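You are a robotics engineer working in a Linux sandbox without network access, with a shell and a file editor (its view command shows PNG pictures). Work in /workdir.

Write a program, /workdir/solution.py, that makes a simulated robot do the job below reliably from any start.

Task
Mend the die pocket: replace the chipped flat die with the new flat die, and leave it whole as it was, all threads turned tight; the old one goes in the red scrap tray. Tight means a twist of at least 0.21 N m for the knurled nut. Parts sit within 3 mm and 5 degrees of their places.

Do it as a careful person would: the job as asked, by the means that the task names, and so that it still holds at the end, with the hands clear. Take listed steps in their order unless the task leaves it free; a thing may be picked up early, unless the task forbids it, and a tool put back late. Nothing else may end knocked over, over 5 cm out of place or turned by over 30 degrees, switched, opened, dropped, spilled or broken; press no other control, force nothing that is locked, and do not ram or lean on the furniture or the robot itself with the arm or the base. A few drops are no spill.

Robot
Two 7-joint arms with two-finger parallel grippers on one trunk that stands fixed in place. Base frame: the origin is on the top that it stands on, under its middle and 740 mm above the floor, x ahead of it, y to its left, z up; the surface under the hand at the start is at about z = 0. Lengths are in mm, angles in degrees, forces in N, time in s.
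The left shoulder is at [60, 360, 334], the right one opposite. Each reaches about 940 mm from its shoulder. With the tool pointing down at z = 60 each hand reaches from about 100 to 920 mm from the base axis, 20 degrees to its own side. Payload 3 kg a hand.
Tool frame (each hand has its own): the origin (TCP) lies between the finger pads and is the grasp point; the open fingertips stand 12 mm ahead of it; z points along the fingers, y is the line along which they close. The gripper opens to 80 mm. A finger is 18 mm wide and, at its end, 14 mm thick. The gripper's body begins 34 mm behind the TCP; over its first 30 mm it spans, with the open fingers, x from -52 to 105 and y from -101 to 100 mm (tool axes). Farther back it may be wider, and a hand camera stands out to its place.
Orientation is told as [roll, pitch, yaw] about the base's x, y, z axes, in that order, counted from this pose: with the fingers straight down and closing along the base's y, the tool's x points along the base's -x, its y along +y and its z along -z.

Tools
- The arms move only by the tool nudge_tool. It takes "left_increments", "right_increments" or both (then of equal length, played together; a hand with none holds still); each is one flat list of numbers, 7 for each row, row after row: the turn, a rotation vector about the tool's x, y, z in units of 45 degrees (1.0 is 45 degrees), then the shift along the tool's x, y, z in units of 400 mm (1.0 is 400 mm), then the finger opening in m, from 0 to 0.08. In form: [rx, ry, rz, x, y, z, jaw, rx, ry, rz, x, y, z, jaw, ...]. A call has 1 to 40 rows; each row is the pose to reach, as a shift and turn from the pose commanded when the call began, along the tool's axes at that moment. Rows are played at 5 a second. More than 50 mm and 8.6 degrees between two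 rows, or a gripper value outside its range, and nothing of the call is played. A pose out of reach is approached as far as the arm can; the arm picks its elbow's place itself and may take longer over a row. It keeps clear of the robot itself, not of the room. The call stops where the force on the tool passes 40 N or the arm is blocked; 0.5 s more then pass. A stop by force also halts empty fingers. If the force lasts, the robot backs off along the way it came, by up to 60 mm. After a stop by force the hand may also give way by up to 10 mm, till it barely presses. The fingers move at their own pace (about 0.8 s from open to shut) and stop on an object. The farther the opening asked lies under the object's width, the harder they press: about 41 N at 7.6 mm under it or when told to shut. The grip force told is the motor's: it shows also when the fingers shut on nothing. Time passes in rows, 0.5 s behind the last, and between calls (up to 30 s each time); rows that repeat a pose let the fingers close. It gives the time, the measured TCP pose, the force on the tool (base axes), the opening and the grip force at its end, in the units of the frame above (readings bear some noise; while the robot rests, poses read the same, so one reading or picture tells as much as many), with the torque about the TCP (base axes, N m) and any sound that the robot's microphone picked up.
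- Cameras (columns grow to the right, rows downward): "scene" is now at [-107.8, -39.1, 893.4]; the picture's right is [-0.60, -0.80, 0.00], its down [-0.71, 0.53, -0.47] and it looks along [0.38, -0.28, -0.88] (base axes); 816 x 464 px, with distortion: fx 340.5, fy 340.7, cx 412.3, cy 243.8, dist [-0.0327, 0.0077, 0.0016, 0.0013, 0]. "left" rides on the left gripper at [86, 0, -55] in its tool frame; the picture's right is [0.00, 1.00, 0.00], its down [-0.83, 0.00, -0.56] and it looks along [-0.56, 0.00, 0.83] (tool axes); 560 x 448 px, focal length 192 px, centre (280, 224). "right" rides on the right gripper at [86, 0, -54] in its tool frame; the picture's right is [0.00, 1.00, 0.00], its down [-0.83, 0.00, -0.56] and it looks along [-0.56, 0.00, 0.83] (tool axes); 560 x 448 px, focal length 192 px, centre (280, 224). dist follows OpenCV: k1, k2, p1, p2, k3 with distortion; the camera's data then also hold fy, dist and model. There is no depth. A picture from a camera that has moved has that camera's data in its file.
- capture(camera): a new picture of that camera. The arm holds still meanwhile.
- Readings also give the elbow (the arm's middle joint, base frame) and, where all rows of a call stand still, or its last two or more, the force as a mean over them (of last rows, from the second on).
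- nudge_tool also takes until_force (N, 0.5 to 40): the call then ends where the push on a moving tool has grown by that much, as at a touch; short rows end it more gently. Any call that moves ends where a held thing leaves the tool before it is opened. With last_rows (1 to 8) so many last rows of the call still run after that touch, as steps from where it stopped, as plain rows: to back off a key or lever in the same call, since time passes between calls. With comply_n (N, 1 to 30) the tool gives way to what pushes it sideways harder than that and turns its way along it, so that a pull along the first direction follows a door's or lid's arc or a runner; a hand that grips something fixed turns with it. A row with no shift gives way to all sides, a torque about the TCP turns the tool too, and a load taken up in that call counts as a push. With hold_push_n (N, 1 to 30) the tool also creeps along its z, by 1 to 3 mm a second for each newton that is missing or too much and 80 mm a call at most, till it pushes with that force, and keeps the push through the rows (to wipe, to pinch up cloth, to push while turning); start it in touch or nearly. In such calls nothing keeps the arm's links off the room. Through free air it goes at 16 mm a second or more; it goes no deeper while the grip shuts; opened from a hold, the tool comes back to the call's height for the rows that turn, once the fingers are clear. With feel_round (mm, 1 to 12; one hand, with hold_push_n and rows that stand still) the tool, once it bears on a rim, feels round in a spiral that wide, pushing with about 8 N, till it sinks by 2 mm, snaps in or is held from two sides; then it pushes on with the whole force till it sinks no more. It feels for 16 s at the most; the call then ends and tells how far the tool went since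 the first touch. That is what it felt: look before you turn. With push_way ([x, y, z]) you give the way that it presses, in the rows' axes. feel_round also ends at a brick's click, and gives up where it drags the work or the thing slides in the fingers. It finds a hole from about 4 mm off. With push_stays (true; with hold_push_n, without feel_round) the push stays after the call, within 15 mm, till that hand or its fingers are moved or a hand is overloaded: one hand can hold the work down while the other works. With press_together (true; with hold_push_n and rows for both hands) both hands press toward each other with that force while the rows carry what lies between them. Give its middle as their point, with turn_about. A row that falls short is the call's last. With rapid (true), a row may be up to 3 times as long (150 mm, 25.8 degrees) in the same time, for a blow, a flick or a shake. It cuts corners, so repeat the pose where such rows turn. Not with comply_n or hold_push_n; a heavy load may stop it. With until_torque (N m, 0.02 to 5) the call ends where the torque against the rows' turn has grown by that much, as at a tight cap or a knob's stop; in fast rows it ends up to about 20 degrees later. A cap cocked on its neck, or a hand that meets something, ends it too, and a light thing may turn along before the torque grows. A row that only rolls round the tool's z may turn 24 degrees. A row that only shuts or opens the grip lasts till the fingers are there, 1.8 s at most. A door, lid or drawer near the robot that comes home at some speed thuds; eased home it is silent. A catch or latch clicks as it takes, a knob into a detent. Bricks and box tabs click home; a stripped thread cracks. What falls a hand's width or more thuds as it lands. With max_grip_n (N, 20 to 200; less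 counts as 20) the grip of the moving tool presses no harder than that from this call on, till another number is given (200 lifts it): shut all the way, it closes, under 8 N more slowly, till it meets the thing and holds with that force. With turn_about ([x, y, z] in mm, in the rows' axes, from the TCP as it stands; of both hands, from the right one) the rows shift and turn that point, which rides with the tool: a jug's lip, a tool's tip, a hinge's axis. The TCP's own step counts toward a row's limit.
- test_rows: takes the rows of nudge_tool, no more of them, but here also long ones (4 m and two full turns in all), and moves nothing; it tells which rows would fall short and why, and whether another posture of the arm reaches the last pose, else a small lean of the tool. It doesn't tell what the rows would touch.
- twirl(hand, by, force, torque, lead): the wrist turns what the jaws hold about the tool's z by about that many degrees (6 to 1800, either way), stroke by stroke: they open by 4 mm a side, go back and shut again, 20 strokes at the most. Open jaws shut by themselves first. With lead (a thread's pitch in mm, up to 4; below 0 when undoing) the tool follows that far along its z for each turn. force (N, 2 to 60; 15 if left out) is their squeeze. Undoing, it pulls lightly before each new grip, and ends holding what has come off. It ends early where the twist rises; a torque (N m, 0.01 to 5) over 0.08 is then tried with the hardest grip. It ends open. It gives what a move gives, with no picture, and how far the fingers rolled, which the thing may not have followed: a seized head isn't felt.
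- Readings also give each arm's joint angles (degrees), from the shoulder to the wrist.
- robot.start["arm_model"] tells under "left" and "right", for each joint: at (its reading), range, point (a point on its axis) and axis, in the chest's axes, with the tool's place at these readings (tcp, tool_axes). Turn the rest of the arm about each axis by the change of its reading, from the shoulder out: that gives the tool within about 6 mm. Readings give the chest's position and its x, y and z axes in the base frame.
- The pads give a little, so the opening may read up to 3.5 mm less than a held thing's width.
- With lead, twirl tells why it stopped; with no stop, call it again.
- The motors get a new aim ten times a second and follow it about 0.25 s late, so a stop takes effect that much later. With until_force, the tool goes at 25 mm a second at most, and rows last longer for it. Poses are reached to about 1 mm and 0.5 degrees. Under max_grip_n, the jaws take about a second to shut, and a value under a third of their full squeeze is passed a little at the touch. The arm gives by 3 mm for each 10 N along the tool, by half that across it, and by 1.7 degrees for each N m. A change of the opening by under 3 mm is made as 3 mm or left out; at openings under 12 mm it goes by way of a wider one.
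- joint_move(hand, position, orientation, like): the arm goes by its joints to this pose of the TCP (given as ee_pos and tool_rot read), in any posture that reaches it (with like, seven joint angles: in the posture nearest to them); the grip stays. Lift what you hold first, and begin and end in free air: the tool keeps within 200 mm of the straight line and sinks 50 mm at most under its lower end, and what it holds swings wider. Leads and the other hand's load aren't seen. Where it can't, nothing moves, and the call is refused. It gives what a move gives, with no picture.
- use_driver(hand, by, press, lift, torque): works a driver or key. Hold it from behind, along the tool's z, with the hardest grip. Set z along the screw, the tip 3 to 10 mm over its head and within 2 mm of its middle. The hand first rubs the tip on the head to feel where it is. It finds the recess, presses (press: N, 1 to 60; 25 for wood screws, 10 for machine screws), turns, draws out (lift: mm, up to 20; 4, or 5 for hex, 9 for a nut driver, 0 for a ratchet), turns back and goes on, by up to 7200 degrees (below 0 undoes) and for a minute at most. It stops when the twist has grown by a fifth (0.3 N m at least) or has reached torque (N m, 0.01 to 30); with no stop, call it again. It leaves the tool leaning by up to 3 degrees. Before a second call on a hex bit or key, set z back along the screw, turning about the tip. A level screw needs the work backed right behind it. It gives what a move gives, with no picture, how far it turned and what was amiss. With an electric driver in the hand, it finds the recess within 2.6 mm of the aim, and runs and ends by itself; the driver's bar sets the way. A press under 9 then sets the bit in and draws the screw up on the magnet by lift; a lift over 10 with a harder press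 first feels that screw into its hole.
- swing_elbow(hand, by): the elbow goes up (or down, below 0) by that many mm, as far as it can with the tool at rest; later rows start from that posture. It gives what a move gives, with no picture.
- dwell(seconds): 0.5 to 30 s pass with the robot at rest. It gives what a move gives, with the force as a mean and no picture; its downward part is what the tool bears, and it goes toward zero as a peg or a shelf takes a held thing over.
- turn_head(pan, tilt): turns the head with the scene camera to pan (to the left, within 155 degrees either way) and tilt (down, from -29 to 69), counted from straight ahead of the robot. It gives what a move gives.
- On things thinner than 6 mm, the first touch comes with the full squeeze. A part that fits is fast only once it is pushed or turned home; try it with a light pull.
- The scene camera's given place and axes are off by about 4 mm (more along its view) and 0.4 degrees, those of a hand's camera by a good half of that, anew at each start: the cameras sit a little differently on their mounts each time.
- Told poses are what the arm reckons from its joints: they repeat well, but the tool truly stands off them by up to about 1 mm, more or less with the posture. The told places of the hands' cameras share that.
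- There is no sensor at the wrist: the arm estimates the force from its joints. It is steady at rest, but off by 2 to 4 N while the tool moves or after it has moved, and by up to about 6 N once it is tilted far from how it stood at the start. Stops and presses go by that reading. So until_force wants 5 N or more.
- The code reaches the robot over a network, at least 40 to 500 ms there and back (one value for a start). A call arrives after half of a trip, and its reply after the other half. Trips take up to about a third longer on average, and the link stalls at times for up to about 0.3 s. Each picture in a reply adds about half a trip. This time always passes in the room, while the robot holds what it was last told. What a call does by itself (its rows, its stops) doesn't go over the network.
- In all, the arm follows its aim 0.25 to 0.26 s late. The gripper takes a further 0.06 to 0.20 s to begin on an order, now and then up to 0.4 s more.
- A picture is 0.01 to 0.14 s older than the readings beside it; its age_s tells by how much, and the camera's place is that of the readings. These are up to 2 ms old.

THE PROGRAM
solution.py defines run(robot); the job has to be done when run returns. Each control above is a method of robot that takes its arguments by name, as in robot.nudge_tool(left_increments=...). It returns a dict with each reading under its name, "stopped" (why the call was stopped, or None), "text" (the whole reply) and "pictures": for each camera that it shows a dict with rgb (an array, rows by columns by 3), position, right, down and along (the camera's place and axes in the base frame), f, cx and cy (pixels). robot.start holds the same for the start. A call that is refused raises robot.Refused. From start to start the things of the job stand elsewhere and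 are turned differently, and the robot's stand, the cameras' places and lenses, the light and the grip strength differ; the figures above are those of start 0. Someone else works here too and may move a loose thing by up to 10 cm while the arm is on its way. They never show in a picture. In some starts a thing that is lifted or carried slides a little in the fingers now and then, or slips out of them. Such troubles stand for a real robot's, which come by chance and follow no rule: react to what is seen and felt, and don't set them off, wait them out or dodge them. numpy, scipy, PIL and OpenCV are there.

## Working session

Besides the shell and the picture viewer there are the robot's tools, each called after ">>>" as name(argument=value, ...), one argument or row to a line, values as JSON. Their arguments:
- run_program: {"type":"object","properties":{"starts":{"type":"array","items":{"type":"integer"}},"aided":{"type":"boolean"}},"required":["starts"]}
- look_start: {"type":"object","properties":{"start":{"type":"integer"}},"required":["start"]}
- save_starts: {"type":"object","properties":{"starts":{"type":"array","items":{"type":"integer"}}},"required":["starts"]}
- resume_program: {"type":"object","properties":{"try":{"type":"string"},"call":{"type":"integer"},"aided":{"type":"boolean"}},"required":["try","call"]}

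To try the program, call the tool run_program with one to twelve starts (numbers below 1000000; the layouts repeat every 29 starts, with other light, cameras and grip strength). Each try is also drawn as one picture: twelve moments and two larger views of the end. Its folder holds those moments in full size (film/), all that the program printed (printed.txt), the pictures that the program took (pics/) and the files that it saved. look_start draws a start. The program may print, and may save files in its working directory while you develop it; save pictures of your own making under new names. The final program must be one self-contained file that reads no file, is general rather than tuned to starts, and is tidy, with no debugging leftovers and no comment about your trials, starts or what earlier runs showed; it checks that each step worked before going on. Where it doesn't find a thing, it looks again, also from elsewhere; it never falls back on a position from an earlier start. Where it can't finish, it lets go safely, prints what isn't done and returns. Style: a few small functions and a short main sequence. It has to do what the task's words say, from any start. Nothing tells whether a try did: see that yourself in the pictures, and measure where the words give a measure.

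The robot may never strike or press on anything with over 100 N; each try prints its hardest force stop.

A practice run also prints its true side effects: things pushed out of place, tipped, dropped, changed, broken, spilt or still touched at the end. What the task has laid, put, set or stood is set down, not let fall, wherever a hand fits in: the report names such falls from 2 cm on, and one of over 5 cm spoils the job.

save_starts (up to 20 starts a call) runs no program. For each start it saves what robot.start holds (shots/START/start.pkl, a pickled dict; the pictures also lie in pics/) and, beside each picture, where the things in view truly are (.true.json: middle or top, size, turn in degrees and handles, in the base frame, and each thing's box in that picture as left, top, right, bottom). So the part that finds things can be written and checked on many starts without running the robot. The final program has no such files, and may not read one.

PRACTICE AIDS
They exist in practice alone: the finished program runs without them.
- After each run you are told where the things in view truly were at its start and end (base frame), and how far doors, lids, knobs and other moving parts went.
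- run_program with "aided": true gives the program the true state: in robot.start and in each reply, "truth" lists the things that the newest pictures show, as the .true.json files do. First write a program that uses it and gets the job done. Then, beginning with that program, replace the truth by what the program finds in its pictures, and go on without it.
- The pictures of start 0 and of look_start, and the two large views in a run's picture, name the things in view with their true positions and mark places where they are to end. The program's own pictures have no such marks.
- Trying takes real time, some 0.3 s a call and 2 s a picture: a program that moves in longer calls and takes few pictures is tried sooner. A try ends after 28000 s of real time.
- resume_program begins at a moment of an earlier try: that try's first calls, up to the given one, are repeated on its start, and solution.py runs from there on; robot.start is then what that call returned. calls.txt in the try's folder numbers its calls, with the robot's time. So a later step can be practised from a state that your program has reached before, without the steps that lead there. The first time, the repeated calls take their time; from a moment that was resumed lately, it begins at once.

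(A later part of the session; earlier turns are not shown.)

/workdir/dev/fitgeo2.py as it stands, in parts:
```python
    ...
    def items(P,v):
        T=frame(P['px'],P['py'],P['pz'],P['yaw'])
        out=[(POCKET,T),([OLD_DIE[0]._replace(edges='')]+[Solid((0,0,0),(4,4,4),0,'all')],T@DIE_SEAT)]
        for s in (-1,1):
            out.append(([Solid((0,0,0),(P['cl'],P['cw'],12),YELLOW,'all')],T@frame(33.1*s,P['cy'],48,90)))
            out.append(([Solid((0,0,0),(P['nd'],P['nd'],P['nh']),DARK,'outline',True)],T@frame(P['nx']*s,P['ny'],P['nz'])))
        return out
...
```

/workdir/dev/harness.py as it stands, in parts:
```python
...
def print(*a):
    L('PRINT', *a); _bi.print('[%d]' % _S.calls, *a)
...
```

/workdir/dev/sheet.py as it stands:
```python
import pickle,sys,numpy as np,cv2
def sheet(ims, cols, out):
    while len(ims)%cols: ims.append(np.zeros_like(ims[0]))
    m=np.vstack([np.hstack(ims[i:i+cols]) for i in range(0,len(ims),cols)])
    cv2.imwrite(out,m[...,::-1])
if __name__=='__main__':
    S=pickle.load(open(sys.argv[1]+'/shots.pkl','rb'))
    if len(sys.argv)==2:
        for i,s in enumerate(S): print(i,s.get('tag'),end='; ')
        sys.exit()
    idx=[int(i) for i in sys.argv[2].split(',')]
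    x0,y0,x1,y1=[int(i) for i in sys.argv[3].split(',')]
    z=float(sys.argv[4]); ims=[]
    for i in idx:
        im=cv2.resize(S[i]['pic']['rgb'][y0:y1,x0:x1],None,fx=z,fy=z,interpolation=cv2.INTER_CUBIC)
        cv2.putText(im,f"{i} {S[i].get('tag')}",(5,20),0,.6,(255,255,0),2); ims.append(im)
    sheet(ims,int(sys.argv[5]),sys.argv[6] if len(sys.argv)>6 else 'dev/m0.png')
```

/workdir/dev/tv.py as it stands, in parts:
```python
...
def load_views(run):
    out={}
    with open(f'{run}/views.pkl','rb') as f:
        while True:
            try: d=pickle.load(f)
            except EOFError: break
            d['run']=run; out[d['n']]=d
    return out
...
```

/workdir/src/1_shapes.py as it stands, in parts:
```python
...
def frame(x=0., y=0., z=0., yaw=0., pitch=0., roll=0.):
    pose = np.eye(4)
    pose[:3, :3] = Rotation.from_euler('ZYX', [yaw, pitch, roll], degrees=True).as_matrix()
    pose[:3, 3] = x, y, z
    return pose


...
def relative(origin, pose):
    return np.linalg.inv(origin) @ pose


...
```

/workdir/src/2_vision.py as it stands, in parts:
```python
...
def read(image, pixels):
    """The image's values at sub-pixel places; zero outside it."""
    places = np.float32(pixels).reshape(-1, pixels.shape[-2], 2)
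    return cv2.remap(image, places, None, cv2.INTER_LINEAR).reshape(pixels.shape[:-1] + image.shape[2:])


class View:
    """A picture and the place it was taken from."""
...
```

```bash
cd /workdir; cat src/4_arm.py
```

```text
# ---------------------------------------------------------------- moving

TOOL = np.array((-1, 1, -1))        # turns a vector of a hand's frame into its tool frame
HUB = np.array((290, 0))            # open air that both hands reach at any turn of the wrist
HOVER = 42                          # height from which a part is approached


class Arm:
    """One arm with its gripper and its camera."""

    def __init__(self, robot, side, bench):
        self.robot, self.side, self.bench, self.sign = robot, side, bench, 1 if side == 'left' else -1
        self.base = np.array(robot.start['arm_model'][side]['point'][0][:2])
        self.mount, self.mount_give = np.eye(4), (2, 2, 2, .3, .3, .3)
        self.load, self.load_gap = None, 0
        self.note(robot.start)
        self.jaw = min(self.gap, 80)

    def note(self, reply):
        self.pose = frame(*reply[self.side + '_ee_pos'], *reply[self.side + '_tool_rot'][::-1])
        self.gap = reply[self.side + '_finger_gap']

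    def look(self):
        return View(self.robot.capture(camera=self.side)['pictures'][self.side], self.mount, self.pose, self.gap)

    def polar(self, poses):
        """Reach and bearing from the arm's base, height, the wrist's turn from mid-range, pitch and roll."""
        x, y = (poses[..., :2, 3] - self.base).T
        yaw, pitch, roll = Rotation.from_matrix(poses[..., :3, :3]).as_euler('ZYX', degrees=True).T
        bearing = np.degrees(np.arctan2(y, x))
        return np.array([np.hypot(x, y), bearing, poses[..., 2, 3], wrap(yaw - bearing + 45 * self.sign), pitch, roll]).T

    def pose_at(self, reach, bearing, z, wrist, pitch=0, roll=0):
        place = self.base + reach * np.array([np.cos(np.radians(bearing)), np.sin(np.radians(bearing))])
        return frame(*place, z, wrist + bearing - 45 * self.sign, pitch, roll)

    def upright(self, place, z, wrist):
        return self.pose_at(*self.polar(frame(*place, z))[:3], wrist)

    def between(self, start, end, shift=40, turn=7):
        """Steps from one pose to another that swing about the base and never wind the wrist past its stop."""
        start, end = self.polar(start), self.polar(end)
        change = end - start
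        length = np.linalg.norm([change[0], np.radians(change[1]) * max(start[0], end[0]), change[2]])
        angle = abs(change[1] + change[3]) + np.hypot(*change[4:])
        count = int(max(length / shift, angle / turn)) + 1
        return [self.pose_at(*(start + change * (k + 1) / count)) for k in range(count)]

    def along(self, route, shift, turn):
        return [pose for start, end in zip([self.pose, *route], route) for pose in self.between(start, end, shift, turn)]

    def strain(self, poses):
        """How awkward each pose is: far, near, twisted or close to the robot. From 100 on it is hopeless."""
        poses = np.reshape(poses, (-1, 4, 4))
        reach, _, _, wrist, _, _ = self.polar(poses @ frame(z=100)).T
        room = np.min([clearance(poses, hand_boxes(0)[-1:], [Box(frame(*place), np.array((0, 0, 500)))]) - radius
                       for place, radius in ((self.base * (1, -1), 100), ((0, 0), 30))], axis=0)
        excess = np.array([(340 - reach) / 75, (reach - 700) / 100, (abs(wrist) - 110) / 52, (50 - room) / 75])
        return 100 * (excess.clip(0) ** 2).max(0)

    def room(self, poses, jaw, *left_out):
        """For each pose, how far the hand stays from the table and the things on it."""
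        return clearance(poses, hand_boxes(jaw), self.bench.obstacles(self.load, *left_out))

    def rows(self, poses, jaws):
        steps = relative(self.pose, np.array(poses))
        turns = Rotation.from_matrix(steps[:, :3, :3]).as_rotvec(degrees=True)
        for before, turn in zip(turns, turns[1:]):      # keep counting past half a turn
            axis = turn / (np.linalg.norm(turn) + 1e-9)
            turn += 360 * axis * np.round((before - turn) @ axis / 360)
        rows = np.c_[turns * TOOL / 45, steps[:, :3, 3] * TOOL / 400, np.broadcast_to(jaws, len(poses)) / 1000]
        return {self.side + '_increments': rows.ravel().tolist()}

    def route(self, goal, *further):
        """Poses that lead up, over everything and down to the goal, or None if the arm cannot follow them."""
        start, end = self.polar(self.pose), self.polar(goal)
        carried = hand_boxes(self.jaw) + (boxes(self.load.offset, self.load.solids[:1]) if self.load else [])
        for level, via_hub in product((125, 180, 240), (False, True)):
            level = max(level, end[2], start[2] - 10)
            hub = [[*self.polar(frame(*HUB, level))[:3], *pose[3:]] for pose in (start, end)] if via_hub else []
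            route = [self.pose_at(*pose) for pose in ([*start[:2], level, *start[3:]], *hub, [*end[:2], level, *end[3:]])]
            if clearance(self.along(route, 30, 15)[len(self.between(self.pose, route[0], 30, 15)) - 1:], carried,
                         self.bench.obstacles(self.load)).min() > 8:
                route.append(goal)
                if self.follows(self.along([*route, *further], 250, 60)):
                    return route
                if via_hub:
                    break
        return None

    def follows(self, poses):
        try:
            return 'every row is in reach' in self.robot.test_rows(**self.rows(poses, self.jaw))['text']
        except self.robot.Refused:
            return False

    def play(self, poses, jaws=None, **options):
        """Run through the poses. Tells whether a touch or a twist that the options ask for ended the run."""
        reply = self.robot.nudge_tool(**self.rows(poses, self.jaw if jaws is None else jaws), **options)
        self.note(reply)
        if self.load and self.gap < self.load_gap - 5:
            part, self.load = self.load, None
            part.place(part.due)
            raise Mishap(f'the {part.name} slipped out of the fingers')
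        stop = reply['stopped']
        if stop and 'left the tool' in stop:
            return self.play(poses[-1:], jaws, **options) if len(poses) == 1 else self.move(poses[-1], **options)
        if stop and not (options and 'asked' in stop):
            raise Mishap(stop)
        return bool(stop)

    def move(self, goal, **options):
        poses = self.between(self.pose, goal)
        return any(self.play(poses[k:k + 20], **options) for k in range(0, len(poses), 20))

    def travel(self, goal):
        route = self.route(goal)
        if route is None:
            raise Mishap('the hand finds no way there')
        for pose in route:
            if np.abs(pose - self.pose)[:3].max() > 2 or np.abs(pose - self.pose)[:3, :3].max() > .02:
                self.move(pose)

    def set_jaw(self, jaw):
        self.jaw = min(jaw, 80)
        self.play([self.pose] * 2)

    def park(self):
        """Swing out to the side, clear of the table and of the other arm."""
        self.travel(self.pose_at(480, 90 * self.sign, 400, 45 * self.sign))
```

```bash
cd /workdir; cat src/5_job.py
```

```text
# ---------------------------------------------------------------- the job

GOOD = .6                                               # least quality of a fit that is believed
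FLAT, FREE = (4, 4, 1, 0, 0, 4), (4, 4, 4, 5, 5, 5)     # how a thing may differ from a guess
LOOKOUTS = [(330, -300), (120, -200), (330, 0), (330, 300), (420, -480), (120, 200)]
PITCHES = (0, 20, -20, 45, -45)

Grip = namedtuple('Grip', 'pose width opening')
Goal = namedtuple('Goal', 'host seats')                 # poses on a thing, any of which will do
TABLE = Goal(None, [])


class Job:
    def __init__(self, robot):
        self.robot, self.bench = robot, Bench()
        self.arms = [Arm(robot, side, self.bench) for side in ('left', 'right')]

    # ------------------------------------------------------------ looking

    def survey(self):
        """Find the things from above, choose the arm for the pocket, and take a close look with its camera."""
        bench = self.bench
        for arm in self.arms:
            arm.park()
        self.robot.turn_head(pan=0, tilt=66)
        overview = View(self.robot.capture(camera='scene')['pictures']['scene'])
        bench.measure(overview)
        for thing in (bench.pocket, bench.tray, bench.new_die):
            thing.place(next(bench.guesses(thing, [overview], True)))
        work = [bench.pocket.pose @ frame(x, 0, 60, yaw) for x in (-35, 35) for yaw in range(0, 360, 20)]
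        self.arms.sort(key=lambda arm: arm.strain(work).clip(0, 100).sum())
        self.find(bench.pocket, bench.pocket.pose[:2, 3])
        self.find(bench.new_die, bench.new_die.pose[:2, 3])
        return True

    def look_round(self, place):
        """Pictures of a place from four sides, or from as near to it as the hand gets."""
        arm, views = self.arm, []
        inward = (HUB - place) / max(np.linalg.norm(HUB - place), 1)
        for wrist in np.array((-135, -45, 45, 135)) * (1 if arm.polar(arm.pose)[3] < 0 else -1):
            for shift, z in product((0, 40, 80, 130, 200), (125, 180)):
                pose = arm.upright(place + shift * inward, z, wrist)
                if arm.strain(pose) < 70 and arm.room(pose, arm.jaw) > 10 and arm.route(pose):
                    arm.travel(pose)
                    views.append(arm.look())
                    break
        return views

    def spot(self, thing, views):
        """The best fit of a thing that may be anywhere in these pictures."""
        best = Fit(0, np.eye(4), np.eye(4))
        for lying in (True, False)[:1 + thing.loose] if views else ():
            for guess in self.bench.guesses(thing, views, lying):
                fit = self.bench.fit(thing, views, guess @ FLIPS[:4 if thing.loose else 2], FLAT if lying else FREE,
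                                     mount_give=self.arm.mount_give)
                if fit.quality > best.quality + (0 if lying else .08):
                    best = fit
                if best.quality > .8:
                    return best
        return best

    def find(self, thing, place):
        """Look for a thing at a place, then wherever it seems to be, then all over the table."""
        places, seen = [place, *LOOKOUTS], []
        while places:
            seen.append(np.array(places.pop(0)))
            fit = self.spot(thing, self.look_round(seen[-1]))
            distances = np.linalg.norm(seen - fit.pose[:2, 3], axis=1)
            if fit.quality > GOOD and distances[-1] < 60:
                self.settle(thing, fit.pose)
                if thing is self.bench.pocket:
                    self.arm.mount, self.arm.mount_give = self.arm.mount @ fit.mount, (0,) * 6
                return
            if fit.quality > .3 and distances.min() >= 60:
                places.insert(0, fit.pose[:2, 3])
        raise GiveUp(f'the {thing.name} is nowhere to be seen')

    def settle(self, thing, pose):
        """Note a thing's pose; what rests on the pocket or in the tray moves with it."""
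        hosts = [host for host in (self.bench.pocket, self.bench.tray) if thing.loose and host.pose is not None
                 and (abs(relative(host.pose, pose)[:2, 3]) < host.half[:2]).all()]
        thing.place(pose, *hosts[:1])

    def confirm(self, thing, view):
        """Whether the picture shows the thing about where it is thought to be. If so, its pose is put right."""
        before = thing.pose
        fit = self.bench.fit(thing, [view], before @ FLIPS[:1 if thing.mark is None else 4],
                             FLAT if thing.landing(before)[1] < 2 else FREE, mount_give=self.arm.mount_give)
        if fit.quality < GOOD or np.linalg.norm(fit.pose[:3, 3] - before[:3, 3]) > 6:
            return False
        self.settle(thing, fit.pose)
        return True

    def track(self, thing):
        if not self.confirm(thing, self.arm.look()):
            self.find(thing, self.arm.pose[:2, 3])

    def check_hold(self, view):
        """See how the part sits in the fingers; it may have slid down."""
        arm, part = self.arm, self.arm.load
        fit = self.bench.fit(part, [view], [raised(part.pose, -slide) for slide in (0, 3, 6)],
                             (1.5, .3, 2, .3, 1, .3), arm.pose[:3, :3])
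        if fit.quality > .4:
            part.place(fit.pose, arm)

    # ------------------------------------------------------------ planning

    def grips(self, arm, part):
        """The ways to take the part that touch nothing else, the easiest first."""
        options = []
        for twin, quarter in product(part.twins[:6] if part.round else FLIPS[:1], QUARTERS):
            upright = part.pose @ twin @ quarter
            length, width, height = part.half @ abs(quarter[:3, :3])
            if upright[2, 2] > .7 and abs(upright[2, 1]) < .5 and width < 30:
                for along, pitch in product((0, 12, -12, 24, -24, 36, -36), PITCHES):
                    if abs(along) < length - 7:
                        lift = max(height - 4, 13.7 + abs(pitch) / 20 - height)
                        options.append((upright @ frame(along, 0, lift, pitch=pitch), 2 * width, abs(along) + 2 * width))
        poses, widths, costs = map(np.array, zip(*options))
        strains, grips = arm.strain(poses), []
        for k in np.argsort(costs + strains / 2 + 1.5 * tilt(poses)):
            if strains[k] < 100 and tilt(poses[k]) < 50:
                grips += [Grip(poses[k], widths[k], widths[k] + play) for play in (16, 7)
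                          if arm.room(poses[k], widths[k] + play, part) > .6][:1]
        return grips

    def releases(self, part, hold, goal, tip):
        """Hand poses that bring the part, held like this, to the goal or better way up to the table."""
        arm, bench = self.arm, self.bench
        if goal.host:
            poses = (goal.host.pose @ np.array(goal.seats)[:, None] @ part.twins).reshape(-1, 4, 4) @ np.linalg.inv(hold)
            costs = np.repeat(np.arange(len(goal.seats)), len(part.twins))
        else:
            poses, costs, turns = [], [], max(part.landing(part.due)[0], 1)
            pitches = [pitch for pitch in PITCHES if part.landing(frame(pitch=pitch) @ hold) < (turns, 0)
                       and part.landing(frame(pitch=pitch) @ hold)[1] < tip]
            for (spot, cost), pitch, yaw in product(self.spots(part), pitches, range(0, 360, 30)):
                lying = frame(yaw=yaw, pitch=pitch) @ hold
                poses.append(frame(*(spot + (0, 0, part.depth(lying)) - lying[:3, 3]), yaw, pitch))
                costs.append(cost + abs(pitch))
        if not len(poses):
            return []
        poses = np.array(poses)
        strains = arm.strain(poses)
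        fine = (strains < 100) & (tilt(poses) < 50)
        fine &= arm.room(poses, 2 * part.half @ abs(hold[1, :3]) * (not part.round) + 28 * part.round + 8, part) > .3
        order = np.argsort(costs + strains + abs(arm.polar(poses)[:, 3] - arm.polar(part.pose @ np.linalg.inv(hold))[3]) / 20)
        return list(poses[order][fine[order]][:4])

    def spots(self, part):
        """The best free spots of the table for the part, each with a cost."""
        bench = self.bench
        poses = np.array([frame(*spot) for spot in bench.spots])
        room = clearance(poses, [Box(frame(), np.zeros(3))], bench.fixtures[1:] + bench.around(part)) - part.half[0]
        distance = np.linalg.norm(bench.spots - bench.pocket.pose[:3, 3], axis=1)
        strain = np.mean([self.arms[0].strain(poses @ frame(z=20, yaw=yaw)).clip(0, 100) for yaw in range(0, 360, 45)], 0)
        costs = 2 * (70 - room).clip(0) + (200 - distance).clip(0) + distance / 10 + 2 * strain
        costs += np.min([self.arm.strain(poses @ frame(z=20, yaw=yaw)) for yaw in range(0, 360, 90)], 0)
        return [(bench.spots[k], costs[k]) for k in np.argsort(costs)[:8] if room[k] > 30]

    def stages(self, goal):
        """Where to take a part, by preference: the goal, the table, or the table with the part left to tip over."""
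        direct = [(goal, 0)] if goal.host and self.arm is self.arms[0] else []
        return direct + [(TABLE, 8), (TABLE, 36)]

    def can_reach(self, pose):
        return self.arm.route(raised(pose, HOVER), pose) is not None

    def choose_grip(self, part, goal):
        """A grip from which the part can be taken on. The other arm helps if the part is out of reach."""
        for arm in self.arms:
            grips, refused = self.grips(arm, part), set()
            if grips and arm is not self.arm:
                self.arm.park()
                self.arm = arm
            for (stage, tip), (k, grip) in product(self.stages(goal), enumerate(grips[:30])):
                if k not in refused and (releases := self.releases(part, relative(grip.pose, part.pose), stage, tip)):
                    if not self.can_reach(grip.pose):
                        refused.add(k)
                    elif any(map(self.can_reach, releases)):
                        return grip
        raise GiveUp(f'the {part.name} lies where no hand can take it')

    def choose_release(self, part, goal):
        for stage, tip in self.stages(goal):
            for release in self.releases(part, part.offset, stage, tip):
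                if self.can_reach(release):
                    return release, stage.host
        raise GiveUp(f'there is no place to put the {part.name}')

    # ------------------------------------------------------------ handling

    def approach(self, part, pose, opening):
        """Bring the open fingers round the part, following it if it is a little off. False if it has been moved."""
        arm, before = self.arm, part.pose
        arm.travel(raised(pose, HOVER))
        arm.set_jaw(opening)
        self.track(part)
        if not part.is_at(before, 6, 6) or np.linalg.norm(arm.pose[:3, 3] - raised(pose, HOVER)[:3, 3]) > 5:
            return False
        hold = relative(pose, before)
        shift = min(part.pose @ part.twins @ np.linalg.inv(hold), key=lambda option: np.abs(option - pose)[:3, :3].max())
        pose = frame(*(shift[:3, 3] - pose[:3, 3])) @ pose if part.round else shift
        arm.move(raised(pose, HOVER))
        if arm.move(pose, until_force=8):
            raise Mishap(f'the fingers met something on the way to the {part.name}')
        if not self.confirm(part, arm.look()) or np.linalg.norm(relative(arm.pose, part.pose)[:3, 3] - hold[:3, 3]) > 3:
            raise Mishap(f'the {part.name} is not between the fingers')
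        return True

    def lift(self, part, width):
        """Shut the fingers on the part and raise it. False if it is fast."""
        arm, hold = self.arm, relative(self.arm.pose, part.pose)
        arm.set_jaw(0)
        if not width - 4.5 < arm.gap < width + 2:
            raise Mishap(f'the fingers did not close on the {part.name}')
        hold[1, 3] = 0
        part.due, arm.load, arm.load_gap = part.pose, part, arm.gap
        part.place(arm.pose @ hold, arm)
        if arm.move(raised(arm.pose, HOVER), until_force=13):
            self.let_go(part.due)
            return False
        self.check_hold(arm.look())
        return True

    def let_go(self, pose):
        part, self.arm.load = self.arm.load, None
        self.settle(part, pose)
        self.arm.set_jaw(self.arm.gap + 10)

    def put(self, part, goal):
        """Set the part down at the goal, or on the table if it has to be taken anew, and see where it rests."""
        arm = self.arm
        release, host = self.choose_release(part, goal)
        target = release @ part.offset
        seat = relative(host.pose, target) if host else None
        arm.travel(raised(release, HOVER))
        view = arm.look()
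        self.check_hold(view)
        if host:
            if not self.confirm(host, view):
                return self.find(host, arm.pose[:2, 3])
            target = host.pose @ seat
        part.due, release = target, target @ np.linalg.inv(part.offset)
        arm.move(raised(release, HOVER))
        for force in (6, 10):
            arm.move(raised(release, -3), until_force=force)
            if part.pose[2, 3] > target[2, 3] + 1.5:
                self.check_hold(arm.look())
            if part.pose[2, 3] < target[2, 3] + 2.5:
                self.let_go(target)
                arm.move(raised(arm.pose, HOVER))
                return self.track(part)
        raise Mishap(f'the {part.name} does not go down into its place')

    def has_arrived(self, part, goal):
        bench = self.bench
        if part.host is not goal.host:
            return False
        if goal.host is bench.pocket:
            return part.is_at(bench.pocket.pose @ goal.seats[0], 2.7, 4.5)
        if goal.host is bench.tray:
            return part.pose[2, 3] < 30
        return part.pose[2, 3] - part.depth(part.pose) < 3

    def persist(self, step, part, *arguments):
        """Repeat a step until it has worked; after a mishap, back off and look again first."""
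        shaken = False
        for _ in range(16):
            try:
                if shaken:
                    self.back_off(part)
                shaken = False
                if step(*([part] if part else []), *arguments):
                    return
            except Mishap as mishap:
                print(f'Trying again: {mishap}.')
                shaken = True
        raise GiveUp('it failed again and again')

    def back_off(self, part):
        arm = self.arm
        if not arm.load:
            arm.set_jaw(max(arm.jaw, arm.gap + 8, 28))
        arm.move(raised(arm.pose, max(0, min(HOVER, 125 - arm.pose[2, 3]))))
        if part and not arm.load:
            self.track(part)

    def carry(self, part, goal):
        if not self.arm.load:
            if self.has_arrived(part, goal):
                return True
            part.due = part.pose
            grip = self.choose_grip(part, goal)
            if not self.approach(part, grip.pose, grip.opening):
                return False
            self.read_mark(part)
            if not self.lift(part, grip.width):
                raise Mishap(f'the {part.name} does not come free')
        self.put(part, goal)
        return False

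    def bring(self, part, goal):
        self.persist(self.carry, part, goal)

    def read_mark(self, part):
        """The new die goes in the way round that the old one's label shows."""
        if part is self.bench.old_die and self.bench.new_die.mark is None:
            self.bench.new_die.mark = self.arm.look().face(part.pose, part, (28, 44))

    # ------------------------------------------------------------ threads

    def choose_stroke(self, nut):
        """The hand's pose round the nut and the widest anticlockwise swing that it can make from there."""
        arm = self.arm
        for span in (168, 120, 72, 48):
            swings = [[frame(*nut.pose[:2, 3], nut.pose[2, 3] + 6, start + turn) for turn in range(0, span + 1, 24)]
                      for start in range(0, 360, 12)]
            swings = [swing for swing in swings if arm.strain(swing).max() < 100 and arm.room(swing, 40, nut).min() > .6
                      and arm.polar(swing[0])[3] < arm.polar(swing[-1])[3]]
            for swing in sorted(swings, key=lambda swing: arm.strain(swing).max())[:3]:
                if arm.route(raised(swing[0], HOVER), swing[0], swing[-1]):
                    return swing[0], span
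        raise GiveUp('there is no room to turn the nut')

    def stroke(self, nut, yaw, angle, step=24, **options):
        """From this yaw, grip the nut and turn it anticlockwise by the angle; then let go and swing back."""
        arm, seat = self.arm, nut.seat
        start = frame(*nut.pose[:2, 3], nut.pose[2, 3] + 6, yaw)
        turns = np.linspace(0, angle, int(np.ceil(abs(angle) / step)) + 1)
        swing = [start @ frame(yaw=turn) for turn in turns]
        arm.play([start] * 2, [40, 0])
        if not 24 < arm.gap < 30:
            raise Mishap('the fingers did not close on the nut')
        stopped = arm.play(swing[1:], 0, **options)
        turned = wrap(arm.polar(arm.pose)[3] - arm.polar(start)[3])
        nut.offset = raised(seat, np.clip(nut.offset[2, 3] - seat[2, 3] + turned / 360 * PITCH, 0, THREAD))
        back = [start @ frame(yaw=turn) for turn in np.linspace(turned, 0, int(abs(turned) / 24) + 2)]
        arm.jaw = 40
        arm.play([back[0]] + back, 40)
        return turned, stopped

    def turn(self, nut, yaw, span, total):
        for _ in range(int(np.ceil(total / abs(span)))):
            self.stroke(nut, yaw, span)

    def unscrew(self, nut):
        """Undo the nut until it lifts off its stud."""
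        if self.arm.load or not self.on_stud(nut):
            return True
        pose, span = self.choose_stroke(nut)
        if not self.approach(nut, pose, 44):
            return False
        left = THREAD - (nut.offset[2, 3] - nut.seat[2, 3])
        self.turn(nut, yaw_of(pose), span, 360 * left / PITCH + 200)
        return self.lift(nut, 28)

    def on_stud(self, nut):
        off = relative(self.bench.pocket.pose @ nut.seat, nut.pose)[:3, 3]
        return np.hypot(*off[:2]) < 3 and off[2] < THREAD + 2.5

    def screw_on(self, nut):
        """Set the nut on its stud, run it down and tighten it until the twist stops the wrist."""
        pocket = self.bench.pocket
        if self.arm.load or not self.on_stud(nut):
            self.bring(nut, Goal(pocket, [raised(nut.seat, THREAD)]))
        pose, span = self.choose_stroke(nut)
        pose = pose @ frame(yaw=span)
        if not self.approach(nut, pose, 44):
            return False
        self.turn(nut, yaw_of(pose), -span, 360 * (nut.offset[2, 3] - nut.seat[2, 3]) / PITCH - 100)
        stops = 0
        for _ in range(24):
            turned, stopped = self.stroke(nut, yaw_of(pose), -min(span, 90), 6, until_torque=1.4 * TIGHT)
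            stops = stops + 1 if stopped else 0
            if stops == 3:
                break
        self.track(nut)
        return stops == 3 and nut.is_at(pocket.pose @ nut.seat, 2, 4)

    def withdraw(self):
        """Set down what is still in the hand, and take the hand away."""
        arm = self.arm
        if arm.load:
            arm.move(frame(z=-arm.pose[2, 3]) @ arm.pose, until_force=6)
            self.let_go(arm.load.pose)
        self.back_off(None)
        arm.park()
        return True


def run(robot):
    job = Job(robot)
    bench = job.bench
    in_tray = Goal(bench.tray, [frame(x, 0, 6, yaw + flip) for yaw, x, flip in product((0, 25, -25), (0, 18, -18), (0, 180))])
    steps = [('find the pocket, the tray and the new die', job.survey, None)]
    for nut in bench.nuts:
        steps += [('undo a nut', job.unscrew, nut), ('lay a nut aside', job.carry, nut, TABLE)]
    steps += [('lay a clamp aside', job.carry, clamp, TABLE) for clamp in bench.clamps]
    steps += [('put the chipped die in the scrap tray', job.carry, bench.old_die, in_tray)]
    steps += [(f'put the {part.name} in its place', job.carry, part, Goal(bench.pocket, [part.seat]))
              for part in (bench.new_die, *bench.clamps)]
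    steps += [('screw a nut on tight', job.screw_on, nut) for nut in bench.nuts]
    try:
        while steps:
            job.persist(*steps[0][1:])
            steps.pop(0)
        print('The die pocket is mended.')
    except GiveUp as reason:
        print(f'Stopped: {reason}. Not done: {"; ".join(step[0] for step in steps)}.')
    job.persist(job.withdraw, None)
```

```bash
cd /workdir; cat dev/harness.py dev/tv.py dev/p_cal.py dev/fitgeo2.py; ls runs; ls runs/017*; ls shots | head -50
```

```text
# ================= development harness =================
import pickle as _pk, time as _time, traceback as _tb, builtins as _bi
_log = open('log.txt', 'w')
_T0 = _time.time()
class _S: clock = 0; truth = []; calls = 0; views = 0; tests = 0; mishaps = 0
np.set_printoptions(suppress=True, precision=1, linewidth=200)
def L(*a):
    _log.write('%4d %5.0f ' % (_S.calls, _S.clock) + ' '.join(str(x) for x in a) + '\n'); _log.flush()
def print(*a):
    L('PRINT', *a); _bi.print('[%d]' % _S.calls, *a)
def _fmt(T):
    e = Rotation.from_matrix(T[:3, :3]).as_euler('ZYX', degrees=True)
    return '(%.1f %.1f %.1f | %.1f %.1f %.1f)' % (*T[:3, 3], *e)
_NAMES = {'die pocket': 'die pocket', 'scrap tray': 'scrap tray', 'new die': 'flat die', 'chipped die': 'chipped flat die', 'clamp': 'die clamp', 'nut': 'knurled nut'}
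def _err(thing, T):
    c = [t for t in _S.truth if t['name'] == _NAMES[thing.name] and 'centre' in t]
    if not c: return ''
    t = min(c, key=lambda t: np.linalg.norm(T[:3, 3] - t['centre'])); p = np.array(t['centre'], float)
    if thing.name == 'die pocket': p[2] = 8
    y = wrap(yaw_of(T) - t['yaw'] - 90 * (thing.name == 'clamp'))
    return 'ERR %s yaw %s tilt %s' % (T[:3, 3] - p, '-' if thing.round else '%.1f' % y, t['tilt'])
class _Robot:
    def __init__(s, r): s._r = r; s.start = r.start; s.Refused = r.Refused
    def __getattr__(s, name):
        def call(**kw):
            _S.calls += 1
            try: r = getattr(s._r, name)(**kw)
            except s.Refused as e:
                L('REFUSED', name, e); raise
            _S.clock = r.get('clock', _S.clock)
            if name == 'capture':
                _S.truth = r.get('truth', []); _S.pic = r['pictures'][kw['camera']]
            elif name == 'test_rows':
                _S.tests += 1
                if 'every row' not in r['text']: L('   test:', r['text'][:170].replace('\n', ' '))
            elif name == 'nudge_tool':
                h = 'left' if 'left_increments' in kw else 'right'
                L('   move', h[0], len(kw[h + '_increments']) // 7, {k: v for k, v in kw.items() if 'incr' not in k} or '', r[h + '_ee_pos'], r[h + '_tool_rot'], 'F', r[h + '_wrist_force'], 'Mz', r[h + '_moment'][2], 'gap', r[h + '_finger_gap'], r[h + '_grasp_force'], r['stopped'] or '',
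                  *[l for l in r['text'].split('\n') if 'sound' in l or 'reach' in l])
            return r
        return call
_look = Arm.look
def look(self):
    v = _look(self); _S.views += 1; v.number = _S.views
    pic = dict(_S.pic); pic['rgb'] = cv2.imencode('.png', pic['rgb'], [cv2.IMWRITE_PNG_COMPRESSION, 1])[1] if SAVE_RGB else None
    with open('views.pkl', 'ab') as f:
        _pk.dump(dict(n=_S.views, call=_S.calls, pic=pic, mount=self.mount, hand=self.pose, gap=self.gap, truth=_S.truth, things=[t.pose for t in self.bench.things], mark=self.bench.new_die.mark, ends=self.bench.ends), f)
    return v
SAVE_RGB = False
Arm.look = look
_fit = Bench.fit
def fit(self, thing, views, guesses, *a, **k):
    f = _fit(self, thing, views, guesses, *a, **k)
    L('  fit', thing.name, 'views', [getattr(v, 'number', 0) for v in views], 'q %.2f' % f.quality, _fmt(f.pose), 'moved', f.pose[:3, 3] - guesses[0][:3, 3], _err(thing, f.pose),
      'mount %s' % f.mount[:3, 3] if np.any(f.mount[:3, 3]) else '', 'hold ' + _fmt(relative(thing.host.pose, f.pose)) if isinstance(thing.host, Arm) else '')
    return f
Bench.fit = fit
def _wrap(cls, name):
    f = getattr(cls, name)
    def g(self, *a, **k):
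        L(name.upper(), *[getattr(x, 'name', None) or (_fmt(x) if getattr(x, 'shape', 0) == (4, 4) else getattr(getattr(x, 'host', 0), 'name', x)) for x in a])
        return f(self, *a, **k)
    setattr(cls, name, g)
for _n in ('survey', 'find', 'choose_grip', 'approach', 'lift', 'put', 'back_off', 'unscrew', 'screw_on', 'withdraw', 'drag'):
    if hasattr(Job, _n): _wrap(Job, _n)
_run = run
def run(robot):
    try: _run(_Robot(robot))
    except Exception:
        L(_tb.format_exc()); _bi.print(_tb.format_exc()[-700:])
    _bi.print('calls %d views %d tests %d clock %.0f wall %.0f cpu %.0f' % (_S.calls, _S.views, _S.tests, _S.clock, _time.time() - _T0, _time.process_time()))
import sys,glob,pickle,json,time,os
sys.path.insert(0,'/workdir/dev')
from sheet import sheet
exec(''.join(open(f).read() for f in sorted(glob.glob('/workdir/src/*.py'))))
np.set_printoptions(suppress=True,precision=2,linewidth=200)
def true_pose(t):
    n=t['name']; c=list(t['centre'])
    if n=='die pocket': c[2]=8
    return frame(*c,yaw=t['yaw']+(90 if n=='die clamp' else 0),roll=t['tilt'])
KIND={'die pocket':POCKET,'flat die':NEW_DIE,'chipped flat die':OLD_DIE,'die clamp':CLAMP,'knurled nut':NUT,'scrap tray':TRAY}
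TH={k:Thing(k,v) for k,v in KIND.items()}
def yaw_of(T): return np.degrees(np.arctan2(T[1,0],T[0,0]))
def hview(s,mount=np.eye(4)):
    H=frame(*s['p']); H[:3,:3]=s['R']@np.diag([-1.,1,-1])
    v=View(s['pic'],mount,H,s.get('gap',80)); v.hand=H; v.rgb=s['pic']['rgb']; return v
def overlay(v,items,others=[],box=(0,0,560,448),z=1.5,text=''):
    x0,y0,x1,y1=box; rgb=v.rgb.copy()
    rgb[cv2.morphologyEx(v.open,cv2.MORPH_GRADIENT,np.ones((2,2),np.uint8))>0]=(0,255,255)
    im=cv2.resize(rgb[y0:y1,x0:x1],None,fx=z,fy=z,interpolation=cv2.INTER_CUBIC)
    for th,T in items:
        P,n,f,w=match_edges(v,th,T,others,np.eye(4),1.5)
        for u,g in zip(v.project(placed(T,P)),w):
            cv2.circle(im,tuple(np.int32(((u+.5-[x0,y0])*z-.5)*16)),16,(0,255,0) if g else (255,0,255),-1,cv2.LINE_AA,4)
    cv2.putText(im,text,(5,18),0,.55,(255,255,0),2)
    return im
def load_views(run):
    out={}
    with open(f'{run}/views.pkl','rb') as f:
        while True:
            try: d=pickle.load(f)
            except EOFError: break
            d['run']=run; out[d['n']]=d
    return out
def rview(d,mount=None):
    pic=dict(d['pic']); fs=sorted(glob.glob(f"{d['run']}/pics/*_left.png")+glob.glob(f"{d['run']}/pics/*_right.png"))
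    fs=sorted([f for f in fs if not os.path.basename(f).startswith('000')],key=lambda f:int(os.path.basename(f).split('_')[0]))
    pic['rgb']=cv2.imread(fs[d['n']-1])[...,::-1].copy()
    v=View(pic,d['mount'] if mount is None else mount,d['hand'],d['gap']); v.hand=d['hand']; v.rgb=pic['rgb']; return v
def rbench(d):
    B=Bench()
    for th,T in zip(B.things,d['things']): th.host=None; th.offset=T
    B.new_die.mark=d['mark']; B.ends=d['ends']
    return B
def _probe(robot):
    job = Job(robot); b = job.bench
    for arm in job.arms: arm.park()
    robot.turn_head(pan=0, tilt=66); robot.capture(camera='scene')
    t = [t for t in _S.truth if t['name'] == 'die pocket'][0]
    P = frame(*t['centre'][:2], 8, t['yaw']); b.pocket.place(P)
    for arm in job.arms:
        if arm.strain(arm.upright(P[:2, 3], 100, 0)) > 60: continue
        arm.travel(arm.upright(P[:2, 3], 230, -135))
        C = arm.pose.copy()
        def go(goal):
            nonlocal C
            poses = arm.between(C, goal); M = arm.pose; arm.pose = C
            r = robot.nudge_tool(**arm.rows(poses, 80)); arm.note(r); C = goal
            L('DR', arm.side, _fmt(relative(frame(*C[:3, 3]), arm.pose) @ frame(yaw=-yaw_of(C))), r['stopped'])
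        for z, ws in ((230, (-135, -45)), (160, (45, 135)), (125, (135, 45, -45, -135)), (96, (-135, -90, -45, 0, 45, 90, 135))):
            for w in ws:
                go(arm.upright(P[:2, 3], z, w)); arm.look()
        for k in (0, 1):
            n = (P @ NUT_SEATS[k])[:2, 3]
            for w in (100, 10, -80)[::1 - 2 * k]:
                go(arm.upright(n, 100, w)); go(arm.upright(n, 82, w)); arm.look(); go(arm.upright(n, 100, w))
        for d in ((1, 0), (0, 1), (-1, 0), (0, -1), (.5, 0), (0, 0)):
            go(frame(*d) @ C)
        arm.park()
_run = _probe
exec(open('/workdir/dev/tv.py').read())
from scipy.optimize import least_squares
def joint(views,items,P0,prior,iters=(5,3,2,1.5,1.5),show=True):
    """items(P) -> list of (list of solids, pose); views have .cam key"""
    keys=list(P0); x=np.zeros(len(keys)); sg=np.array([prior.get(k,prior.get(k.split('.')[0],1.)) for k in keys])
    def par(x): return {k:P0[k]+v for k,v in zip(keys,x*sg)}
    def cam(P,v): return nudged(np.eye(4),np.array([P[v.cam+'.'+a] for a in ('x','y','z','rx','ry','rz')]))
    for v in views: v.f0=getattr(v,'f0',v.focal)
    for reach in iters:
        P=par(x); M=[]
        for vi,v in enumerate(views):
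            v.focal=v.f0*(1+P[v.cam+'.f']); its=items(P,v)
            for ii,(solids,T) in enumerate(its):
                th=Thing('',solids); others=[b for jj,(s2,T2) in enumerate(its) if jj!=ii for b in boxes(T2,s2)]
                pts,n,f,w=match_edges(v,th,T,others,cam(P,v),reach)
                if not len(pts): continue
                own=np.array([th.owners[np.abs(th.edges[:,0]-p).sum(1).argmin()] for p in pts])
                c=np.array([s.centre for s in solids],float)[own]; h=np.array([s.size for s in solids],float)[own]
                M.append((vi,ii,own,(pts-c)/h,n,f,w))
        def res(x):
            P=par(x); out=[]; cache={}
            for vi,ii,own,u,n,f,w in M:
                v=views[vi]; v.focal=v.f0*(1+P[v.cam+'.f'])
                if vi not in cache: cache[vi]=(items(P,v),cam(P,v))
                (solids,T),C=cache[vi][0][ii],cache[vi][1]
                p=np.array([s.centre for s in solids],float)[own]+u*np.array([s.size for s in solids],float)[own]
                out.append(((v.project(placed(T,p),C)-f)*n).sum(1)*np.sqrt(w))
            return np.concatenate(out+[x*.3])
        r=least_squares(res,x,loss='cauchy',f_scale=reach/4,max_nfev=6); x=r.x
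    P=par(x)
    for v in views: v.focal=v.f0*(1+P[v.cam+'.f'])
    if show: print('med %.3f'%np.median(abs(r.fun[r.fun!=0])),' '.join('%s=%.2f'%(k,v*(100 if k.endswith('.f') else 1)) for k,v in P.items()))
    return P,cam
def camP(c,fs=1e-6): return {c+'.'+a:0. for a in ('x','y','z','rx','ry','rz','f')},{c+'.x':3,c+'.y':3,c+'.z':5,c+'.rx':.4,c+'.ry':.4,c+'.rz':.4,c+'.f':fs}
if __name__=='__main__':
    S=pickle.load(open('runs/003_start2/shots.pkl','rb')); D=load_views('runs/016_start2')
    V3=[hview(s) for s in S]; V16=[rview(D[n],np.eye(4)) for n in (1,2,3,4,9,10,12,13)]
    NOM=frame(-85.5,0,54.8,90,0,145.8)
    if len(sys.argv)>1:
        for v in V3+V16: v.pose=v.hand@NOM
    for v in V3+V16: v.cam='r'
    G=dict(px=318.5,py=-126.,pz=8.,yaw=-40.,cy=17.,cl=50.,cw=26.,nd=28.,nh=16.,nz=62.,hole=8.,ny=16.,nx=33.1)
    def items(P,v):
        T=frame(P['px'],P['py'],P['pz'],P['yaw'])
        out=[(POCKET,T),([OLD_DIE[0]._replace(edges='')]+[Solid((0,0,0),(4,4,4),0,'all')],T@DIE_SEAT)]
        for s in (-1,1):
            out.append(([Solid((0,0,0),(P['cl'],P['cw'],12),YELLOW,'all')],T@frame(33.1*s,P['cy'],48,90)))
            out.append(([Solid((0,0,0),(P['nd'],P['nd'],P['nh']),DARK,'outline',True)],T@frame(P['nx']*s,P['ny'],P['nz'])))
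        return out
    for name,V,fs in (('all',V3+V16[:6],1e-6),('all f',V3+V16[:6],.02),('4',V16[:4],1e-6),('4 f',V16[:4],.02)):
        P0,pr=camP('r',fs); P0.update(G); pr.update(px=3,py=3,pz=1e-4); print(name); joint(V,items,P0,pr)
003_start2
004_start2
005_start2
006_start2
007_start2
008_start2
009_start2
010_start2
011_start2
012_start2
013_start28
014_start19
014_start2
014_start20
014_start21
014_start24
014_start26
014_start6
014_start9
015_start0
015_start11
015_start14
015_start17
015_start19
015_start22
015_start24
015_start28
015_start4
015_start5
015_start7
015_start9
016_start2
017_start2
017_start3
017_start31
017_start60
runs/017_start2:
calls.txt
film
film.png
log.txt
pics
printed.txt
solution.py
views.pkl

runs/017_start3:
calls.txt
film
film.png
log.txt
pics
printed.txt
solution.py
views.pkl

runs/017_start31:
calls.txt
film
film.png
log.txt
pics
printed.txt
solution.py
views.pkl

runs/017_start60:
calls.txt
film
film.png
log.txt
pics
printed.txt
solution.py
views.pkl
0
1
10
11
12
13
14
15
16
17
18
19
2
20
21
22
23
24
25
26
27
28
29
3
30
31
32
33
34
35
36
37
38
39
4
5
6
7
8
9
```

View /workdir/start0/pics/000_scene.png

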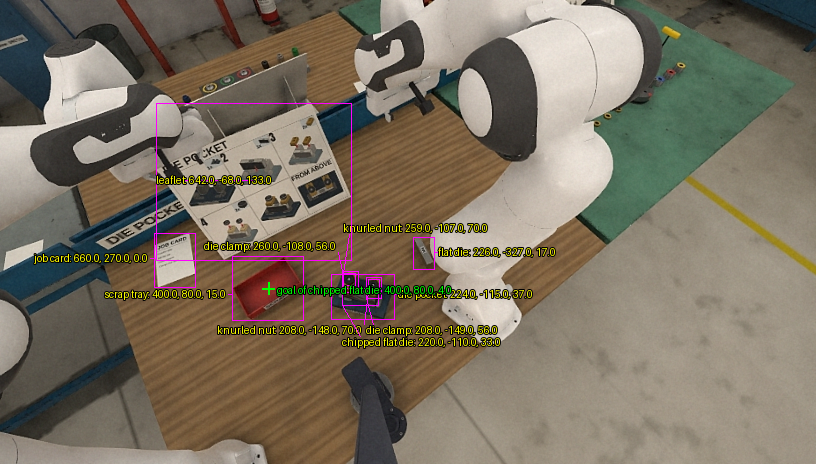

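```bash
cd /workdir; cat > /tmp/a.py <<'E'
exec(open('/workdir/dev/tv.py').read())
R=[]
for k in range(0,40):
    s=pickle.load(open(f'shots/{k}/start.pkl','rb'))
    for side in ('left','right'):
        p=s['pictures'][side]; H=frame(*s[side+'_ee_pos'],*s[side+'_tool_rot'][::-1])
        v=View(p); M=relative(H,v.pose)
        R.append([*M[:3,3],*Rotation.from_matrix(M[:3,:3]).as_euler('ZYX',degrees=True),p['f'],p['cx'],p['cy']])
R=np.array(R); print(R[:6]); print(R.mean(0),R.std(0),R.min(0),R.max(0),sep='\n'); print(p['right'],p['down'],p['position'],p.keys())
E
python /tmp/a.py; head -30 runs/017_start2/log.txt | cut -c1-200; python - <<'E'
import pickle,sys
sys.path.insert(0,'/workdir/dev')
exec(open('/workdir/dev/tv.py').read())
for r in ('017_start2','017_start3','017_start31','017_start60'):
    D=load_views('/workdir/runs/'+r); print(r,len(D),[(n,int(d['hand'][2,3])) for n,d in D.items()])
E
```

```text
[[-87.    -0.29  55.    90.09  -0.06 145.79 192.5  280.   224.  ]
 [-86.5   -0.75  54.8   90.04  -0.03 145.71 192.5  280.   224.  ]
 [-86.3    0.55  54.8   90.01   0.02 145.82 192.5  280.   224.  ]
 [-86.8    0.1   54.6   90.05   0.01 145.77 192.5  280.   224.  ]
 [-84.6   -0.35  54.9   90.03  -0.02 145.76 192.5  280.   224.  ]
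 [-84.3    0.25  54.75  90.03  -0.02 145.78 192.5  280.   224.  ]]
[-85.72   0.08  54.79  90.01   0.   145.79 192.5  280.   224.  ]
[0.83 0.87 0.24 0.06 0.06 0.04 0.   0.   0.  ]
[-87.6   -1.7   53.3   89.89  -0.1  145.7  192.5  280.   224.  ]
[-84.2    1.5   55.15  90.17   0.17 145.88 192.5  280.   224.  ]
[-0.  1. -0.] [0.83 0.   0.56] [ 384.7 -252.   410.5] dict_keys(['position', 'right', 'down', 'along', 'f', 'cx', 'cy', 'age_s', 'rgb'])
   2     1    move l 3  [554.9, 71.6, 400.6] [0.0, 0.0, 0.1] F [0.7, -0.1, 0.8] Mz -0.15 gap 80.0 0.0 
   3     6    move l 20  [408.1, 737.1, 399.3] [-0.1, 0.0, 58.2] F [1.5, 0.1, 2.2] Mz 0.12 gap 80.0 0.1 
   4     9    move l 11  [60.7, 840.4, 400.8] [0.0, -0.1, 89.7] F [2.2, -0.1, 2.3] Mz -0.04 gap 80.0 0.0 
   6    10    move r 3  [417.3, -310.0, 400.5] [0.1, 0.0, -0.1] F [-0.7, -0.2, -1.2] Mz 0.02 gap 80.0 0.1 
   7    15    move r 20  [97.1, -832.4, 399.9] [0.2, -0.1, -85.7] F [-2.0, 1.8, -1.1] Mz 0.06 gap 80.0 0.0 
   8    15    move r 1  [59.9, -840.1, 400.5] [0.0, 0.1, -90.0] F [-0.2, 0.1, -1.1] Mz 0.0 gap 80.0 0.1 
  12    18    move l 1  [61.0, 840.6, 390.9] [0.2, 0.0, 89.7] F [1.8, 1.0, 1.8] Mz -0.02 gap 80.0 0.1 
  13    22    move l 20  [516.7, 588.7, 391.5] [0.2, 0.3, -48.6] F [0.5, 0.4, 0.9] Mz 0.02 gap 80.0 0.0 
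  14    27    move l 20  [493.1, 38.6, 393.1] [0.1, 0.3, 173.0] F [1.3, 0.2, 2.0] Mz -0.06 gap 80.0 0.1 
  15    29    move l 8  [319.5, -127.7, 391.3] [-0.1, 0.1, 118.1] F [2.8, 1.0, 1.6] Mz -0.05 gap 80.0 0.0 
  16    30    move l 5  [318.2, -126.5, 230.2] [0.0, 0.1, 118.3] F [0.3, -1.2, 2.7] Mz 0.06 gap 80.0 0.1 
  17    31    move l 1  [317.8, -125.5, 230.2] [0.3, -0.1, 118.0] F [0.1, -1.1, 1.8] Mz -0.07 gap 80.0 0.1 
  17    31 DR left (-0.2 0.5 0.2 | 0.0 0.3 -0.1) None
  19    35    move l 13  [317.1, -125.4, 229.7] [-0.2, -0.2, -151.9] F [1.3, -0.2, 1.8] Mz 0.0 gap 80.0 0.1 
  19    35 DR left (-0.9 0.6 -0.3 | 0.1 0.3 0.1) None
  21    38    move l 13  [317.2, -125.6, 159.4] [0.0, 0.3, -61.9] F [2.4, 0.1, 3.4] Mz 0.03 gap 80.0 0.0 
  21    38 DR left (-0.8 0.4 -0.6 | 0.1 0.1 0.3) None
  23    42    move l 13  [317.4, -125.8, 159.9] [-0.1, 0.2, 28.1] F [1.2, -1.5, 1.4] Mz -0.03 gap 80.0 0.1 
  23    42 DR left (-0.6 0.2 -0.1 | 0.1 0.1 -0.2) None
  25    42    move l 1  [317.5, -125.6, 125.0] [-0.1, 0.3, 27.9] F [1.4, -1.0, 3.4] Mz -0.05 gap 80.0 0.0 
  25    42 DR left (-0.5 0.4 0.0 | -0.1 0.2 -0.2) None
  27    46    move l 13  [317.2, -125.5, 124.5] [0.0, 0.1, -62.3] F [1.0, -1.6, 1.7] Mz 0.0 gap 80.0 0.1 
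  27    46 DR left (-0.8 0.5 -0.5 | -0.3 0.0 0.1) None
  29    49    move l 13  [317.0, -125.6, 124.5] [-0.1, 0.1, -152.2] F [1.8, -0.3, 1.6] Mz -0.04 gap 80.0 0.1 
  29    49 DR left (-1.0 0.4 -0.5 | -0.2 -0.0 0.1) None
  31    52    move l 13  [317.0, -125.8, 124.6] [0.2, 0.0, 117.6] F [2.0, -1.0, 1.9] Mz -0.02 gap 80.0 0.1 
  31    52 DR left (-1.0 0.2 -0.4 | -0.4 0.2 -0.1) None
  33    54    move l 1  [317.3, -125.7, 96.1] [0.3, 0.0, 117.8] F [0.7, -0.1, 3.5] Mz 0.0 gap 80.0 0.1 
  33    54 DR left (-0.7 0.3 0.1 | -0.2 0.3 -0.1) None
  35    56    move l 7  [317.4, -126.0, 96.0] [0.0, -0.4, 163.2] F [0.9, -0.2, 1.7] Mz 0.04 gap 80.0 0.0 
017_start2 42 [(1, 230), (2, 229), (3, 159), (4, 159), (5, 125), (6, 124), (7, 124), (8, 124), (9, 96), (10, 96), (11, 96), (12, 96), (13, 95), (14, 95), (15, 96), (16, 81), (17, 82), (18, 81), (19, 81), (20, 81), (21, 81), (22, 229), (23, 229), (24, 159), (25, 159), (26, 125), (27, 124), (28, 125), (29, 124), (30, 95), (31, 95), (32, 95), (33, 95), (34, 96), (35, 95), (36, 95), (37, 81), (38, 81), (39, 82), (40, 82), (41, 82), (42, 81)]
017_start3 42 [(1, 229), (2, 229), (3, 159), (4, 159), (5, 125), (6, 124), (7, 124), (8, 124), (9, 96), (10, 95), (11, 95), (12, 95), (13, 95), (14, 95), (15, 96), (16, 82), (17, 81), (18, 81), (19, 82), (20, 81), (21, 81), (22, 230), (23, 229), (24, 160), (25, 159), (26, 124), (27, 124), (28, 124), (29, 124), (30, 96), (31, 95), (32, 96), (33, 95), (34, 95), (35, 95), (36, 96), (37, 81), (38, 82), (39, 81), (40, 81), (41, 82), (42, 81)]
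017_start31 42 [(1, 230), (2, 229), (3, 159), (4, 159), (5, 125), (6, 125), (7, 124), (8, 124), (9, 95), (10, 96), (11, 96), (12, 95), (13, 96), (14, 96), (15, 95), (16, 81), (17, 82), (18, 82), (19, 81), (20, 81), (21, 82), (22, 230), (23, 230), (24, 160), (25, 160), (26, 125), (27, 124), (28, 124), (29, 125), (30, 96), (31, 95), (32, 96), (33, 95), (34, 95), (35, 95), (36, 95), (37, 82), (38, 81), (39, 81), (40, 82), (41, 82), (42, 82)]
017_start60 42 [(1, 230), (2, 230), (3, 160), (4, 160), (5, 125), (6, 125), (7, 125), (8, 125), (9, 96), (10, 95), (11, 95), (12, 95), (13, 95), (14, 96), (15, 95), (16, 82), (17, 82), (18, 81), (19, 82), (20, 82), (21, 81), (22, 229), (23, 230), (24, 159), (25, 159), (26, 124), (27, 124), (28, 124), (29, 124), (30, 96), (31, 95), (32, 95), (33, 96), (34, 95), (35, 95), (36, 96), (37, 81), (38, 82), (39, 82), (40, 81), (41, 82), (42, 81)]
```

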